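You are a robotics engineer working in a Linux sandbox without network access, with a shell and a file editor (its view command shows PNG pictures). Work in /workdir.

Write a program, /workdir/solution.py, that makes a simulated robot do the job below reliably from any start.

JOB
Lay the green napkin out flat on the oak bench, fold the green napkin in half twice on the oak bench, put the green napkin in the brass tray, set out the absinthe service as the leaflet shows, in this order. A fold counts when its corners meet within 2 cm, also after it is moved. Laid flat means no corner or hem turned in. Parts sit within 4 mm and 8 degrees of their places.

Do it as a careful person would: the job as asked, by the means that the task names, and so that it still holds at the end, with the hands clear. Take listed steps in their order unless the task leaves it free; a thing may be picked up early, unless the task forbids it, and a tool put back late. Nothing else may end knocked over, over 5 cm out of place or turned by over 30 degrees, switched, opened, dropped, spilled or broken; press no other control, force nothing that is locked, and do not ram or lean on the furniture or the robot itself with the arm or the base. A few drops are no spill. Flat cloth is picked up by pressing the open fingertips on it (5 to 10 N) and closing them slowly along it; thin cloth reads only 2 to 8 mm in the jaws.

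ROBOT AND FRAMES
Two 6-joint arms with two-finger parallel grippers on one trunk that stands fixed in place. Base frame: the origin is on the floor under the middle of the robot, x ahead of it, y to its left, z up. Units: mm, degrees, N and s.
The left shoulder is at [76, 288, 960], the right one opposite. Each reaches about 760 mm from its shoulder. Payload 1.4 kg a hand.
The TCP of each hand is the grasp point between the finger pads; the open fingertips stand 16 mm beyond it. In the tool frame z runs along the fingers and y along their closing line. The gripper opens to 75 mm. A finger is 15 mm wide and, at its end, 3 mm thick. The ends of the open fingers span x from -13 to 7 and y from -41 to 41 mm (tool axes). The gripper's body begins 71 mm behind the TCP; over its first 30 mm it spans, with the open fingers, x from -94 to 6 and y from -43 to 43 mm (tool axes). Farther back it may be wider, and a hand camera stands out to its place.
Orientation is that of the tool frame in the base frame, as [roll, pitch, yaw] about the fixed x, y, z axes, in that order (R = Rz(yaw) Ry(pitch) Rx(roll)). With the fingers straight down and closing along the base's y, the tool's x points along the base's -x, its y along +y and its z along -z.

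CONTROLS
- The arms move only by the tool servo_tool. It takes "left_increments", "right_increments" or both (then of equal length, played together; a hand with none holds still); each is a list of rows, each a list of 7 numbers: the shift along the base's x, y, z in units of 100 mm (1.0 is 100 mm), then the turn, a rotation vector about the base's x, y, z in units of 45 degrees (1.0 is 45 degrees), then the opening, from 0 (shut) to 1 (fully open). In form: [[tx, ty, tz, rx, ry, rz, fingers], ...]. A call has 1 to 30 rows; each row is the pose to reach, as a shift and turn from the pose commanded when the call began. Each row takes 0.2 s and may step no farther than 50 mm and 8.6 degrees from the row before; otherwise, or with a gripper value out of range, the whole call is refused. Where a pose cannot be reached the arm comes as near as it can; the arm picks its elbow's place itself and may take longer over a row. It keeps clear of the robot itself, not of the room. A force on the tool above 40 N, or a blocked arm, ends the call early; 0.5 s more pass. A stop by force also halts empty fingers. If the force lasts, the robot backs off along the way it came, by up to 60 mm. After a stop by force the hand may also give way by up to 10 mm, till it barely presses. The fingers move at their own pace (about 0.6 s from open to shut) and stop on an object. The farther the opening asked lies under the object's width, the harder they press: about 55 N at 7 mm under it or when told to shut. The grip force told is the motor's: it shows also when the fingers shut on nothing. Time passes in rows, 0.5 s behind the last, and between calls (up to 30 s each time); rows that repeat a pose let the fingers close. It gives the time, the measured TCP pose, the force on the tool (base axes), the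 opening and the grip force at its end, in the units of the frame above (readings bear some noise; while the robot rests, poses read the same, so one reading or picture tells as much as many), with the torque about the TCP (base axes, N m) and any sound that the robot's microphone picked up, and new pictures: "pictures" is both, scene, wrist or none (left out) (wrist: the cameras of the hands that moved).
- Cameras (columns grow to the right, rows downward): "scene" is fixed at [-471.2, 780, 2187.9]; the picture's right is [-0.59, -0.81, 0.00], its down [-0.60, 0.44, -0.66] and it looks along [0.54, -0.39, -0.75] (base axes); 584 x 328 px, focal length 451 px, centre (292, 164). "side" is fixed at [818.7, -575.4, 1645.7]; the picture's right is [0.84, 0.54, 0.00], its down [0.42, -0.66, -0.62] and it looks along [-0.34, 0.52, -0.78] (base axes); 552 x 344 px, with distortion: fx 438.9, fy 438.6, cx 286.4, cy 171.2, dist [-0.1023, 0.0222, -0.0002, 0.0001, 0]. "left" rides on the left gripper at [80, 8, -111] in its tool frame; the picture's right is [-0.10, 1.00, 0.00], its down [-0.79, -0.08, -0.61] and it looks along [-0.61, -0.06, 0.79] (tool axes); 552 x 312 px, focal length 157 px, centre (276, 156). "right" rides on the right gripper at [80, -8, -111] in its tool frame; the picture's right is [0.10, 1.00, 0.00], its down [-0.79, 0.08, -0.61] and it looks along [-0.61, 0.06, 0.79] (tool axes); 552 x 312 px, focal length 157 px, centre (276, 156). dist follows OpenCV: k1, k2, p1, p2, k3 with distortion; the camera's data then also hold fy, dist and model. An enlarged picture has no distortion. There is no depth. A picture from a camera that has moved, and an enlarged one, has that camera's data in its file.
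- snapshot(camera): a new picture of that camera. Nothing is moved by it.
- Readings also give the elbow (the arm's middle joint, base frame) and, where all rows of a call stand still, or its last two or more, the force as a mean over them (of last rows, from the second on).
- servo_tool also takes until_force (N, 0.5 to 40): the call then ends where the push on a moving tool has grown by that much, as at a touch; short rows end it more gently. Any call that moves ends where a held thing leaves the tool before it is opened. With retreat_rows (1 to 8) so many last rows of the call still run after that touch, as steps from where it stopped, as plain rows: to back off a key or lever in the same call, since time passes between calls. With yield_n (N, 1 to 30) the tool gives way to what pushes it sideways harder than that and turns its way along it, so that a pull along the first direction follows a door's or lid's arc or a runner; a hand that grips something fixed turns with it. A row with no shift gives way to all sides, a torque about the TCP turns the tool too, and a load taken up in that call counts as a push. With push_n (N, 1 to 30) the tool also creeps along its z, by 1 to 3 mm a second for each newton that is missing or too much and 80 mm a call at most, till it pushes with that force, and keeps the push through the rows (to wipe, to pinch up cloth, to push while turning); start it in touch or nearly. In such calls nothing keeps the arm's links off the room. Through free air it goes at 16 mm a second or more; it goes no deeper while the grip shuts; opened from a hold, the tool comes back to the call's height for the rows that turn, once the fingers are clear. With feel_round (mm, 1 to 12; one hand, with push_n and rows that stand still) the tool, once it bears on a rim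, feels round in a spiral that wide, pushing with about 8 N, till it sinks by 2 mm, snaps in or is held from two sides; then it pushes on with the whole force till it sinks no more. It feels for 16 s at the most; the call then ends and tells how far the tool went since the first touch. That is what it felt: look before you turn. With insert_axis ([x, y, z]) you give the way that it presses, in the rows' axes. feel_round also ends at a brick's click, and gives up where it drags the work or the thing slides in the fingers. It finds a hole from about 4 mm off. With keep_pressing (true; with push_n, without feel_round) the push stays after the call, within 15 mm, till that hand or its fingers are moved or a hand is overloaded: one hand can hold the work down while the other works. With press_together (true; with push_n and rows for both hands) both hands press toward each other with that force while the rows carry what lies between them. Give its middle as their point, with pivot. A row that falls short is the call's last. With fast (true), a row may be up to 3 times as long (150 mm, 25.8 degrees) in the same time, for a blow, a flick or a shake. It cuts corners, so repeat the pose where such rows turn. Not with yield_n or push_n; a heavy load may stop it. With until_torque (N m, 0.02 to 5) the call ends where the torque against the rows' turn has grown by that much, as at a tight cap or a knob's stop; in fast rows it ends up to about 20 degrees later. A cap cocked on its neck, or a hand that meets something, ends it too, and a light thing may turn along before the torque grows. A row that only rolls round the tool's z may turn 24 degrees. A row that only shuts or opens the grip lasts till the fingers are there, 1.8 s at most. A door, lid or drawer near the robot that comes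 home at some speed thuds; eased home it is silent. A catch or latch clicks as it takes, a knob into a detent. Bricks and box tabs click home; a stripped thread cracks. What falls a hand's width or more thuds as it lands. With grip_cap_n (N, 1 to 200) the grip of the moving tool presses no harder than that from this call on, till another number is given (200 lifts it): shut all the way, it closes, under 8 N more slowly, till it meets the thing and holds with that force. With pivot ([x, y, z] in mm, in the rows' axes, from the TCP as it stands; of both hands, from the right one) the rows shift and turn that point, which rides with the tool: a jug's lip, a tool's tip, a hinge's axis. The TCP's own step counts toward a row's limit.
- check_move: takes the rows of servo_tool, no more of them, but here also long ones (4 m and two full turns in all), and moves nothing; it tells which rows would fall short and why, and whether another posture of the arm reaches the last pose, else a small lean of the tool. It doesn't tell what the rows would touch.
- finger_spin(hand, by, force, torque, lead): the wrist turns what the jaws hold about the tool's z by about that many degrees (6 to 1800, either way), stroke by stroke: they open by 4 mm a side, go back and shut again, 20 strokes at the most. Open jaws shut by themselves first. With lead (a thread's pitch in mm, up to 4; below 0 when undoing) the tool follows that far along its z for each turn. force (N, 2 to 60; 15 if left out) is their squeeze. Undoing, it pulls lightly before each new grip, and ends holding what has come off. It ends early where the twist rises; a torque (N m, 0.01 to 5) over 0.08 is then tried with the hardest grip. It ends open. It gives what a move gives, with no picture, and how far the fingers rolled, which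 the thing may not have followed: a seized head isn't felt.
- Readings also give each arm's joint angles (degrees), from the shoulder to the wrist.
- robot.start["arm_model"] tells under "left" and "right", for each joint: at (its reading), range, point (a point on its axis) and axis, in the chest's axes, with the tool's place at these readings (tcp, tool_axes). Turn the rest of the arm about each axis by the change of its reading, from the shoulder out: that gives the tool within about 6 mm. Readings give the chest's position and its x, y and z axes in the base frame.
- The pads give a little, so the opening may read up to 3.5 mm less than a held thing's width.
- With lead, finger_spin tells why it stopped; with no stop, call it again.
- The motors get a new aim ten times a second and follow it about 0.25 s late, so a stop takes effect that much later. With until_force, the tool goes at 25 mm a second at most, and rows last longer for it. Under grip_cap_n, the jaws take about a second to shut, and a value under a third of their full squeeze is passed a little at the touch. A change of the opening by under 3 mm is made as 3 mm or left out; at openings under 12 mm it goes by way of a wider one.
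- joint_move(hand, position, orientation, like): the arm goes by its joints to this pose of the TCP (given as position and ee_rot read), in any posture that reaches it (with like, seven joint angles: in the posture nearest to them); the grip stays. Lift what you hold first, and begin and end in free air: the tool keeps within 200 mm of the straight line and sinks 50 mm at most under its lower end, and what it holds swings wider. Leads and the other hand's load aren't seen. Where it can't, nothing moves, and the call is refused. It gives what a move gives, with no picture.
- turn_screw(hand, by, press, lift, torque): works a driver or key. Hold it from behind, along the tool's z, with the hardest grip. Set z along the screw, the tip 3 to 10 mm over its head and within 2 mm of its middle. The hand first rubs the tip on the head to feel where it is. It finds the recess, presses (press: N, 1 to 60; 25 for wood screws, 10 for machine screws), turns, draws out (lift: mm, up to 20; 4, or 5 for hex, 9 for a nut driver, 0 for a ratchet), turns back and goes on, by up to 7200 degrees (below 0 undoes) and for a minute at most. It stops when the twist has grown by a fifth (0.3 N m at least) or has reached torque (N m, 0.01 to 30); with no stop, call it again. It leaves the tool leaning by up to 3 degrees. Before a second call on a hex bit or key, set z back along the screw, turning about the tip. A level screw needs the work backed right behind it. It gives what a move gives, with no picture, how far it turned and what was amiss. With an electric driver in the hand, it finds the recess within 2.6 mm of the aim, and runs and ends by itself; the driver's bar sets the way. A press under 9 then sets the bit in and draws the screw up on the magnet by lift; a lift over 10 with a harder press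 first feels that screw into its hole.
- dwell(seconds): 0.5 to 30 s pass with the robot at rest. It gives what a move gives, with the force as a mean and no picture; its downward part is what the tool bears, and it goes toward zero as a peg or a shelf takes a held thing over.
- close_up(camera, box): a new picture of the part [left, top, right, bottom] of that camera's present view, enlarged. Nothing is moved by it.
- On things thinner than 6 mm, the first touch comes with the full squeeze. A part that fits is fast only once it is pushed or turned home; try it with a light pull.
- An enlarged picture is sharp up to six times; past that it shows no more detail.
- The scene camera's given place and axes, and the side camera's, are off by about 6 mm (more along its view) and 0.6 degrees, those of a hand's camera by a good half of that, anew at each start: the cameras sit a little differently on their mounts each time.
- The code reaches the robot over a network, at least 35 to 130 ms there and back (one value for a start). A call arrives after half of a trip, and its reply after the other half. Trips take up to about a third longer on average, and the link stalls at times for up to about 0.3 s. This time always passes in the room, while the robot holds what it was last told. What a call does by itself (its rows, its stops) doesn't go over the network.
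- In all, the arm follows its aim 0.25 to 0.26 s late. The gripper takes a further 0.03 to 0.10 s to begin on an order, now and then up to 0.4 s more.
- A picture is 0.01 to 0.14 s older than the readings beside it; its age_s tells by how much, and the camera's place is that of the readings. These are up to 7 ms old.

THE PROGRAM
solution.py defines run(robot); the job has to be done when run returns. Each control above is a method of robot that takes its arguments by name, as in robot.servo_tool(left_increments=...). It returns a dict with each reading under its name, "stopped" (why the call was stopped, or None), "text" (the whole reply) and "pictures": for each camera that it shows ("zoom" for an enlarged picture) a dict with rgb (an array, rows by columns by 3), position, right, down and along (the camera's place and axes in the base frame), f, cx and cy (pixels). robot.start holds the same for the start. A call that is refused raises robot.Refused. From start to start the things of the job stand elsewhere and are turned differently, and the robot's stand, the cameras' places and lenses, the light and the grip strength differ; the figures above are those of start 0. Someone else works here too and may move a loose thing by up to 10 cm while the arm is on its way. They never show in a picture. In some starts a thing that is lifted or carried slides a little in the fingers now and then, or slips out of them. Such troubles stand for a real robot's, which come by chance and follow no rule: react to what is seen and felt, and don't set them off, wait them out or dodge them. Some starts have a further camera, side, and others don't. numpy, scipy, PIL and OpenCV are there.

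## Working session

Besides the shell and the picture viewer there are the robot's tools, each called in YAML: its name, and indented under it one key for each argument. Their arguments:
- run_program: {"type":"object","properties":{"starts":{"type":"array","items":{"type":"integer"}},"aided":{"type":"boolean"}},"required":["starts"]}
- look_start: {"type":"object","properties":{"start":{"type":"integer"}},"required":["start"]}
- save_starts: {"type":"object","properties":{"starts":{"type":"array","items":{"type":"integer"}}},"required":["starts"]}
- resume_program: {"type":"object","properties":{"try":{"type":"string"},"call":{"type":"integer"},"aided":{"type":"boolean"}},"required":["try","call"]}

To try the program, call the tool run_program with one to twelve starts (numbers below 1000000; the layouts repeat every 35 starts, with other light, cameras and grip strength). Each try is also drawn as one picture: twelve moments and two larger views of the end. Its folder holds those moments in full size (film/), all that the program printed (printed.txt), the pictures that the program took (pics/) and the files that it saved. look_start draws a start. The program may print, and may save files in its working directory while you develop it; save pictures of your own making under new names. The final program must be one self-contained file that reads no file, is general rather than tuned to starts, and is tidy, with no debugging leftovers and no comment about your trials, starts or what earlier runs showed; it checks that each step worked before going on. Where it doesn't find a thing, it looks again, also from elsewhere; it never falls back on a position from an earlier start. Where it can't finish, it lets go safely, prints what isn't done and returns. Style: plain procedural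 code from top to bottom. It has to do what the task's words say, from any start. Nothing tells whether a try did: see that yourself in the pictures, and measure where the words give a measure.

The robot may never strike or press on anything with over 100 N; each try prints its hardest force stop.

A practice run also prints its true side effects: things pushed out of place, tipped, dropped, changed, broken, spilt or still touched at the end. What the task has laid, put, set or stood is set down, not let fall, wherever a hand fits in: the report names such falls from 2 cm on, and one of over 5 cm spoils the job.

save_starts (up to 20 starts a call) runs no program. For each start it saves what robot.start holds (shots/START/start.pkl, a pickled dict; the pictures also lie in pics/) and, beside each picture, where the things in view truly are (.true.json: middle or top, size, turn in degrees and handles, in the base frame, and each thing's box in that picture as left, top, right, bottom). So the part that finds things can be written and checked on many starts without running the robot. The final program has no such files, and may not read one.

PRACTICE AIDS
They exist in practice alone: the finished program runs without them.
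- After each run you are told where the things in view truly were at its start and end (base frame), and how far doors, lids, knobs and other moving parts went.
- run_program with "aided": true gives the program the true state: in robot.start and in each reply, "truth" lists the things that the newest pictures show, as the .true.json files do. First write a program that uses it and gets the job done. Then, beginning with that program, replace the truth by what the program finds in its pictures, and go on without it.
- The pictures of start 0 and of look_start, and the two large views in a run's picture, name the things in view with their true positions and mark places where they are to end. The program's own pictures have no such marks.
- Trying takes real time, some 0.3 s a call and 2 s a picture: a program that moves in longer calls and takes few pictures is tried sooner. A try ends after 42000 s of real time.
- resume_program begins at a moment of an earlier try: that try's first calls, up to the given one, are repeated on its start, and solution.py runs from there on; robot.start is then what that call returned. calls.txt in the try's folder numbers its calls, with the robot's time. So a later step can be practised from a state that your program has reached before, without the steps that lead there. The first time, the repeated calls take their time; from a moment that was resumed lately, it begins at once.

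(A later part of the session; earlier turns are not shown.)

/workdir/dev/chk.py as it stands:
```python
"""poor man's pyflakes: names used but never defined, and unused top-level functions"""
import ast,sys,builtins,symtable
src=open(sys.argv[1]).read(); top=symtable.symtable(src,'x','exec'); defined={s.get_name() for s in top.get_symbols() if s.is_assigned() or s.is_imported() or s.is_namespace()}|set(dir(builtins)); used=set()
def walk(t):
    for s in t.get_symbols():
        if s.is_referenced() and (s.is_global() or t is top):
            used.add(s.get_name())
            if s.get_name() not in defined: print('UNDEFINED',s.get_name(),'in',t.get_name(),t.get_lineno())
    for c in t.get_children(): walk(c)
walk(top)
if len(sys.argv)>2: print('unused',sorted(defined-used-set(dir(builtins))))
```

```bash
cd /workdir/dev; cat src/35_fold.py
```

```text
# ---------------------------------------------------------------- folding

def crease_ends(corners, inside):
    """The spots for both hands, a little inside the middles of the napkin's left and right hems."""
    middles = (corners + np.roll(corners, 1, 0)) / 2
    first = np.argmax(middles[:, 1])
    way = unit(middles[first] - middles[first - 2])
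    return {"left": middles[first] - inside * way, "right": middles[first - 2] + inside * way}


def hem_distances(hand, spot, across):
    """How far this hand's camera shows the far hem, the near hem and its own side's hem to be from a spot at the crease's end."""
    view, inward, asides = look(hand), -SIDE[hand] * across, np.arange(40, 130, 4)
    ends = [edge_distance(view, spot, way * np.cross(across, Z), -way * SIDE[hand] * asides, 100, 240) for way in (1, -1)]
    log('   hems', hand, np.round(ends, 1))  #dev
    return *ends, edge_distance(view, spot, -inward, np.r_[-asides, asides], -25, 50)


def take_crease(corners):
    """Pinches the flat napkin at both ends of its middle line. Returns how much cloth hangs from each hand, or None if they have no hold."""
    inside = 16
    spots = crease_ends(corners, inside)
    across = unit(spots["left"] - spots["right"])
    ahead = np.cross(across, Z)
    axes = {hand: min((pointing(heading(across), lean) for lean in range(-30, 31, 6)),
                      key=lambda axes: strain(hand, at_height(spot + 8 * SIDE[hand] * across, BENCH + 12), axes, alone=True) + 100 * (1 + axes[2, 2]))
            for hand, spot in spots.items()}
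    travel({hand: (at_height(spots[hand], BENCH + 85), axes[hand]) for hand in SIDE}, grip=50)
    t0 = nap('before')  #dev
    for hand, side in SIDE.items():
        far, near, edge = hem_distances(hand, spots[hand], across)
        if np.isnan(far + near + edge):
            return None
        spots[hand] = spots[hand] + (far - near) / 2 * ahead + (edge - inside) * side * across
    astray = list(SIDE)
    for last in (False, False, True):
        set_down({hand: (touching(spots[hand], axes[hand], 50), axes[hand]) for hand in astray}, 4, 2.5)
        errors = {hand: np.nan_to_num(np.subtract(*hem_distances(hand, fingertips(hand), across)[:2])) / 2 for hand in astray}
        say('set', [int(2 * e) for e in errors.values()], end=' ')  #dev
        astray = [hand for hand, error in errors.items() if abs(error) > 2.7]
        if last or not astray:
            break
        spots.update({hand: fingertips(hand) + errors[hand] * ahead for hand in astray})
        ease_off(astray, 12)
    work_fingers({hand: 0 * Z for hand in SIDE}, 15)
    hems = {hand: np.nan_to_num(hem_distances(hand, fingertips(hand), across)[:2], nan=168) for hand in SIDE}
    log('   moved', ((nap('rucked') - t0) @ ahead).round()); say('ruck', [int(a - b) for a, b in hems.values()], end='; ')  #dev
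    if max(abs(far - near) for far, near in hems.values()) > 19:
        work_fingers({hand: 0 * Z for hand in SIDE}, 50)
        ease_off(SIDE, 20)
        return None
    grip_ruck(SIDE)
    log('   moved', ((nap('pinched') - t0) @ ahead).round(), [ARM[h]['opening'] for h in SIDE]); mark('pinched')  #dev
    return {hand: hems[hand].mean() - 7 for hand in SIDE} if all(map(holds, SIDE)) else None


def trailing(crease, tilt):
    """Tool axes that close across a crease of this heading, their tips tilted towards its right."""
    return turn(-tilt * along(crease)) @ pointing(crease)


def lay_over(hanging):
    """The first fold: lifts the napkin by its middle line and lays both halves down together, their hems to the far side."""
    hang, half = np.mean(list(hanging.values())), span() / 2
    end = np.array([486 - hang, JOB["lane"] + 15, BENCH + 16])
    lifted = {hand: (at_height(ARM[hand]["aim"][0], BENCH + 49 + hang), ARM[hand]["aim"][1]) for hand in SIDE}
    steps = (hang + 100, hang + 21, 0), (hang + 86, hang + 4, 0), (hang - 14, hang - 36, 10), (15, 20, 30), (0, 12, 30)
    carry([lifted] + [{hand: (end + (ahead, side * half, height), trailing(90, tilt)) for hand, side in SIDE.items()} for ahead, height, tilt in steps], 20)


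def leave_crease(hand):
    shift({hand: 6 * Z}, grip=46, free=False)
    shift({hand: 35 * Z - 40 * X}, 12, free=False)
    raise_by([hand], 80)


def roll_over(hanging):
    """The second fold: the left hand swings its end of the crease low round the middle and lays it on the other end.

    The free corners trail after it. Tells whether the hand kept its hold.
    """
    start, end = ARM["left"]["aim"][0], ARM["right"]["aim"][0] - (6, 11, 0)
    middle = (start + ARM["right"]["aim"][0]) / 2 + (np.mean(list(hanging.values())) - 164) * X
    expected = at_height(end + (NAPKIN / 2 - 4, -8, 0), BENCH + 1)

    def stop(angle):
        height, tilt = np.interp(angle, [0, 25, 140, 180], [0, 40, 40, 4]), np.interp(angle, [0, 45], [30, -35])
        bearing, radius = (np.interp(angle, [0, 180], [measure(start - middle), measure(end - middle)]) for measure in (heading, length))
        return {"left": (middle + np.sqrt(radius ** 2 - height ** 2) * along(bearing) + height * Z, trailing(90 - angle, tilt))}

    carry([stop(angle) for angle in range(10, 61, 10)], 15)
    leave_crease("right")
    shape = outline(inspect("right", square_round(expected, 110), 2, 22, 300))
    tips = [corner["tip"] for corner in flat_corners(shape) if length(corner["tip"] - expected) < 35] if shape else []
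    say('tip', (tips[0] - expected)[:2].astype(int) if tips else None, end='; ')  #dev
    if tips:
        end = end + tips[0] - expected
    stand_back("right")
    carry([stop(angle) for angle in range(70, 181, 10)], 15)
    held = holds("left")
    show('left', 'rolled'); mark('rolled')  #dev
    leave_crease("left")
    return held


def is_quarter(shape):
    """Tells whether this outline is that of the napkin folded twice with its corners together."""
    corners = bounding_corners(shape)
    sides, short = length(corners - np.roll(corners, 1, 0))[:2], cdist(corners, shape[0]).min(1)
    log('   quarter?', sides.round(), short.round(), round(area(shape[0]) / sides.prod(), 3)); say('box', sides.astype(int), int(short.max()), end='; ')  #dev
    return sides.min() > NAPKIN / 2 - 8 and sides.max() < NAPKIN / 2 + 18 and short.max() < 18


def fold_twice(shape):
    """Folds the flat napkin in half twice. Returns its outline then."""
    hanging = take_crease(four_corners(shape))
    if hanging:
        lay_over(hanging)
        t = spy('strip'); say('strip', length(t - np.roll(t, 1, 0)).astype(int), end='; '); JOB['hanging'] = hanging; mark('strip')  #dev
    if hanging and all(map(holds, SIDE)) and roll_over(hanging):
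        say('fold', spread(spy('quarter', (400, JOB['lane'] - 60, 750), 180)), end='; '); mark('quarter'); layers()  #dev
        return find_napkin(np.array([402, JOB["lane"] - 78, BENCH]), 130)
    set_fingers(list(SIDE), 60)
    raise_by(SIDE, 60)
    return find_napkin(np.array([420, JOB["lane"], BENCH]), 220)


def fold_napkin(heap):
    """Lays the napkin, which lies round there, out flat and folds it, anew if its corners do not meet. Returns its outline."""
    shape, first = find_napkin(heap, 160), None
    for _ in range(JOB.get('folds', 4)):
        shape = spread_napkin(shape, first)
        JOB['shape'] = shape; mark('flat'); say('FLAT', end='; ')  #dev
        shape = fold_twice(shape)
        if is_quarter(shape):
            return shape
        first = napkin_ends(shape)[1] if area(shape[0]) < 0.56 * NAPKIN ** 2 else None
    raise Unfinished("the napkin's corners do not meet")


# ---------------------------------------------------------------- the tray

def see_tray(near):
    """The tray's middle and heading, seen by the left hand from over this place, or from elsewhere."""
    for middle, half in ((near, 190), (near, 280), (np.array([400, 420, BENCH]), 330)):
        middle, yaw, score = find_tray(inspect("left", square_round(middle, half), 2, 18, 2.1 * half))
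        log('   tray', middle.round(), yaw, round(score, 2))  #dev
        if score > 0.3:
            return middle, yaw
    raise Unfinished("the tray is not to be seen")


def rim_posts(middle, yaw):
    edge = np.linspace(-1, 1, 8)
    return [(*(middle + 120 * (i * along(yaw) + j * along(yaw + 90)))[:2], 8, TRAY_RIM) for i in edge for j in edge if max(abs(i), abs(j)) == 1]


def slide_tray(tray, goal):
    """Draws the tray along the bench to the goal, with the shut fingers hooked behind its wall. Returns where it then is."""
    for _ in range(4):
        middle, yaw = tray
        way = (goal - middle) * [1, 1, 0]
        if length(way) < 20:
            break
        normal = along(yaw + 90 * round((heading(way) - yaw) / 90))
        wall = at_height(middle, 765) + 113 * normal + np.cross(Z, normal) * np.clip(113 * np.cross(normal, way)[2] / (normal @ way), -90, 90)
        axes = min((pointing(heading(normal) + spin, lean) for spin in (90, -90) for lean in (0, -12, 12, -24, 24)),
                   key=lambda axes: sum(strain("left", spot, axes) for spot in (wall, wall + way)) + 100 * (1 + axes[2, 2]))
        travel({"left": (wall - 13 * normal + 90 * Z, axes)}, grip=0)
        raise_by(["left"], -90, 20)
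        move("left", wall + way + 9 * unit(way), step=12, free=False)
        show('left', 'slid')  #dev
        shift({"left": 8 * Z - 12 * unit(way)}, 10, free=False)
        raise_by(["left"], 90)
        tray = see_tray(goal)
    return tray


def parking_place(middle, yaw):
    """Where the tray is out of the lane and clear of the other things."""
    y = max(middle[1], JOB["lane"] + 228 + 120 * abs(along(yaw)).sum())
    posts = np.array(JOB["posts"])
    for x in np.arange(max(middle[0], JOB["front"] + 170), max(JOB["front"] + 110, 320), -10):
        if (cdist(np.array(rim_posts(np.array([x, y, 0]), yaw))[:, :2], posts[:, :2]) - posts[:, 2]).min() > 15:
            break
    return np.array([x, y, TRAY_RIM])


def take_closed_corner(tip, inward):
    """Pins the folded napkin inside its closed corner with one finger and sweeps the corner up against it with the other."""
    width = 44
    spot = tip + (30 - width / 2) * along(inward)
    axes = turn(4 * along(inward - 90)) @ stances({"left": (spot, [inward], JOB["tray"][0], -20)})[0]["left"]
    pose = touching(spot, axes, 0) + 2 * Z, axes
    travel({"left": (pose[0] + 80 * Z, axes)}, grip=width)
    set_down({"left": pose}, 4, 3)
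    work_fingers({"left": (width - 15) / 2 * along(inward)}, 15)
    grip_ruck(["left"])
    return holds("left")


def trailed(path, bearing):
    """The headings that the towed napkin's diagonal takes at the points of this path."""
    bearings = []
    for step in np.diff(path, axis=0):
        bearing += np.degrees(np.sin(np.radians(heading(step) - bearing)) * length(step) / 125)
        bearings.append(bearing)
    return np.array(bearings)


def tow(bearing, middle, yaw):
    """Draws the folded napkin, low and by the corner that the left hand holds, over the rim and square into the tray."""
    place, axes = ARM["left"]["aim"]
    arrival = 105 + wrap(yaw + 45 - 105, 90)
    start, end = at_height(place, 0), at_height(middle, 0) + 103 * along(arrival)
    shares = np.linspace(0, 1, 25)[:, None]
    paths = [(1 - shares) ** 2 * start + 2 * shares * (1 - shares) * (end - 0.5 * length(end - start) * along(arrival + lead)) + shares ** 2 * end
             for lead in range(-60, 61, 2)]
    path = min(paths, key=lambda path: abs(trailed(path, bearing)[-1] - arrival))
    heights = np.interp(np.arange(1, 25), [0, 3, 20, 24], [16, 45, 45, 18])
    log('   tow', arrival, trailed(path, bearing)[::4].round(), path[::4, :2].round().tolist())  #dev
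    carry([{"left": (at_height(point, BENCH + 16 + height), turn((now - bearing) * Z) @ axes)}
           for point, height, now in zip(path[1:], heights, trailed(path, bearing))][2::3], 14)
    return arrival


def tuck_in(corners, middle, yaw):
    """Presses the shut fingers on that corner of the folded napkin which lies farthest out of the tray, and draws it in."""
    sides = along(np.array([yaw, yaw + 90]))
    offsets = (corners - middle) @ sides.T
    offset = offsets[abs(offsets).max(1).argmax()]
    spot = next(spot for spot in np.linspace(offset, offsets.mean(0), 20)[4:] if abs(spot).max() < 95)
    spot, way = at_height(middle, BENCH) + spot @ sides, (np.sign(offset) * NAPKIN / 4 - offset) @ sides
    axes = dragging("left", [spot, spot + way])[0]
    travel({"left": (touching(spot, axes, 0) + 70 * Z, axes)}, grip=0)
    raise_by(["left"], -58, 15, free=False)
    raise_by(["left"], -6, push=-3 * Z, free=False)
    shift({"left": 0.85 * way}, 7, free=False)
    ease_off(["left"], 70)


def put_in_tray(shape):
    """Takes the folded napkin into the tray and sees that it lies inside it."""
    bearing = 135
    stand_back("right")
    for _ in range(5):
        JOB["tray"] = middle, yaw = see_tray(JOB["tray"][0])
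        corners = four_corners(shape)
        near, reach = corners.mean(0), abs((shape[0] - middle) @ along(np.array([yaw, yaw + 90])).T).max()
        log('   in tray?', round(reach)); is_quarter(shape) if _ else None  #dev
        if reach < TRAY[0] / 2:
            return
        if length(near - middle) < 75:
            tuck_in(corners, middle, yaw)
        else:
            tip = corners[np.argmax(corners @ along(bearing))]
            bearing = heading(tip - near)
            if take_closed_corner(tip, bearing + 180):
                mark('took')  #dev
                bearing = tow(bearing, middle, yaw)
            set_fingers("left", 40)
            shift({"left": 25 * Z + 10 * along(bearing)}, 12, free=False)
            raise_by(["left"], 90)
            near = fingertips("left") - 110 * along(bearing)
        say('tow', spread(spy('tray', middle, 180)), end='; '); mark('towed')  #dev
        shape = outline(inspect("left", square_round(near, 170), 2, 20, 380)) or find_napkin(np.array([400, JOB["lane"] + 100, BENCH]), 260)
    raise Unfinished("the napkin is not wholly in the tray")
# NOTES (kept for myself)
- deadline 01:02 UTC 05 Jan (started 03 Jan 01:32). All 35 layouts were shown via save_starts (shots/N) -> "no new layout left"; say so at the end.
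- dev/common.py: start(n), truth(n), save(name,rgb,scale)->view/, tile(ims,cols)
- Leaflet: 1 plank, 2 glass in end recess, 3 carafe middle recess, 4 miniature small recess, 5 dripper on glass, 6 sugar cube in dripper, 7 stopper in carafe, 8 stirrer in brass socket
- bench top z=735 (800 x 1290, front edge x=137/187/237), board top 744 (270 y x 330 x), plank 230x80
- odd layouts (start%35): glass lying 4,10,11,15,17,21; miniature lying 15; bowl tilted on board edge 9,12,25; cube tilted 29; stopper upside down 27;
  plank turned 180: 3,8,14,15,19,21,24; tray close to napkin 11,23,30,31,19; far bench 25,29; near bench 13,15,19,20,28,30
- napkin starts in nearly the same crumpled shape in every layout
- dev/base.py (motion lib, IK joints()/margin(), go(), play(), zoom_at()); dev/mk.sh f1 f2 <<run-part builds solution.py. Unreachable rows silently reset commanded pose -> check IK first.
< truncated lines 279-281 >
```

```bash
cd /workdir/dev; ls; wc -l src/*; cat mk.sh; cat m_asm.py; cat m_cloth.py
```

```text
__pycache__
ba.py
ba2.py
base.py
both.py
bright.py
chk.py
common.py
devlog.py
e1.py
e2.py
e3.py
e4.py
e5.py
e6.py
e7.py
f2.py
f3.py
fake.py
film.py
free.pkl
gv.py
kk.py
last.py
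lib.py
m_asm.py
m_cap.py
m_cloth.py
m_col.py
m_face.py
m_feet.py
m_jm.py
m_roll.py
m_tmp.py
m_unfold.py
m_x.py
maps.py
mk.sh
mos.py
moved.py
ortho.py
ortho2.py
osheet.py
ov.py
parts.pkl
plog.py
pv.py
pv2.py
pv3.py
pv4.py
queue.txt
sheet.py
sp.py
src
src_old10
src_old8
src_old9
sub.py
t1.py
t10.py
t11.py
t12.py
t13.py
t14.py
t15.py
t16.py
t17.py
t18.py
t19.py
t2.py
t20.py
t21.py
t22.py
t23.py
t24.py
t25.py
t26.py
t3.py
t30.py
t31.py
t32.py
t33.py
t34.py
t35.py
t4.py
t40.py
t41.py
t42.py
t43.py
t44.py
t45.py
t46.py
t47.py
t48.py
t49.py
t5.py
t50.py
t6.py
t7.py
t8.py
t9.py
t_dry.py
tr0.pkl
tr1.pkl
tr2.pkl
ts.py
    65 src/00_head.py
   304 src/10_arm.py
   158 src/15_plan.py
   266 src/20_cam.py
    73 src/22_scene.py
   113 src/25_see_cloth.py
   440 src/30_cloth.py
   269 src/35_fold.py
   231 src/40_see_parts.py
   153 src/45_find_parts.py
   369 src/50_parts.py
  2441 total
#!/bin/bash
# dev build: src/*.py + devlog.py + main(robot) from stdin -> solution.py ; also lib.py for offline use
cd /workdir/dev; cat src/*.py | grep -v '#dev$' > lib.py; cat src/*.py devlog.py - > /workdir/solution.py; python3 -m py_compile /workdir/solution.py lib.py
python3 chk.py ../solution.py
grep -o '^def [a-z_]*' /workdir/solution.py | sort | uniq -d | grep -v -E ' (view_of|outline|restore)$'
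def begin(robot):
    wake(robot); JOB['side'] = 'side' in robot.start['pictures']; JOB['fixed'] = robot.log[0][3]
    views, fit = calibrate(); learn_bench(views)
    for v, w in zip(views, VIEWS): w['play'] = v['play']
    JOB.update(front=front_edge(views), others=pale_posts(views), things={}, seated=[], keep=True)
    own = [view for view in views if view['hand'] == 'right']
    note('board', find_board(own)[0]); stand_back('left'); take_stock(own); log('fit', fit); mark('cal')
def main(robot):
    begin(robot)
    try: clear_bench()
    except Unfinished as e: say("clear:", e)
    mark('clear')
    for name in SEATS:
        try: set_out(name); say(name[:4], true_miss(name), end='; ')
        except Unfinished as e: say(e, end='; '); break
        mark(name)
PARTS_ = ['reservoir glass', 'small carafe', 'absinthe miniature', 'dripper bowl', 'absinthe sugar cube', 'carafe stopper', 'stirrer', 'walnut serving plank']
def box_of(t):
    c = np.array(t['centre']); r = max(t['size']) / 2 + 20 if t.get('tilt', 0) > 45 else max(t['size'][:2]) / 2 + 20
    if t['size'][0] > 200: return np.array([c + i * 125 * along(t['yaw']) + j * 55 * along(t['yaw'] + 90) for i in (-1, 1) for j in (-1, 1)])
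    return np.array([[c[0] + i * r, c[1] + j * r, z] for i in (-1, 1) for j in (-1, 1) for z in t['foot_top_z']])
def collect(robot):
    T = robot.truth; stand_back('left', 'right'); b = np.array(T['absinthe board']['centre']); b[2] = 760; home = heading(SHOULDER['right'] - b)
    for side, slant, dist in [(-80, 28, 380), (-20, 35, 380), (50, 35, 380), (0, 3, 400)]:
        travel({'right': viewpoint('right', b, home + side, slant, dist)[0]}, FULL_OPENING); look('right'); look('right', square_round(b, 190)); VIEWS[-1]['part'] = 'board'
        for name in PARTS_: look('right', box_of(T[name])); VIEWS[-1]['part'] = name
    stand_back('right'); f = JOB['front']
    travel({'left': viewpoint('left', np.array([f + 613, 350, 870.]), 180, 65, 380)[0]}); look('left', np.array([[x + f, y, z] for x, z in ((513, 735), (713, 1000)) for y in (100, 560)])); VIEWS[-1]['part'] = 'leaflet'
def begin(robot):
    wake(robot); JOB['side'] = 'side' in robot.start['pictures']; JOB['fixed'] = robot.log[0][3]
    views, fit = calibrate(); learn_bench(views)
    for v, w in zip(views, VIEWS): w['play'] = v['play']
    JOB['front'] = front_edge(views); board, yaw, _ = find_board(views); t = robot.truth['walnut serving plank']
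    JOB['posts'] = [(x, y, r + 8, z) for x, y, r, z in truth_posts()] + pale_posts(views)
    JOB['lane'] = max(board[1] + 135 + 238, t['centre'][1] + 115 + 240)
    JOB['heap'] = outline(views, high=(800, 500))[0].mean(0); JOB['tray'] = find_tray(views)[:2]
    log('fit', fit, JOB['front'], JOB['lane'], JOB['heap'], JOB['tray']); mark('cal')
def cloth(robot):
    stand_back('left', 'right'); JOB['home'] = see_tray(JOB['tray'][0]); goal = parking_place(*JOB['home']); log('goal', goal)
    JOB['tray'] = slide_tray(JOB['home'], goal); mark('parked')
    shape = fold_napkin(JOB['heap'])
    put_in_tray(shape); slide_tray(see_tray(JOB['tray'][0]), JOB['home'][0]); stand_back('left'); say('home', spread(spy('home', JOB['home'][0], 180)))
def main(robot):
    begin(robot); JOB['keep'] = False; JOB['passes'] = 2; JOB['folds'] = 1
    if any(robot.truth[n]['foot_top_z'][0] < 738 and robot.truth[n]['centre'][1] > JOB['lane'] - 200 for n in PARTS_): return say('lane blocked')
    cloth(robot)
```

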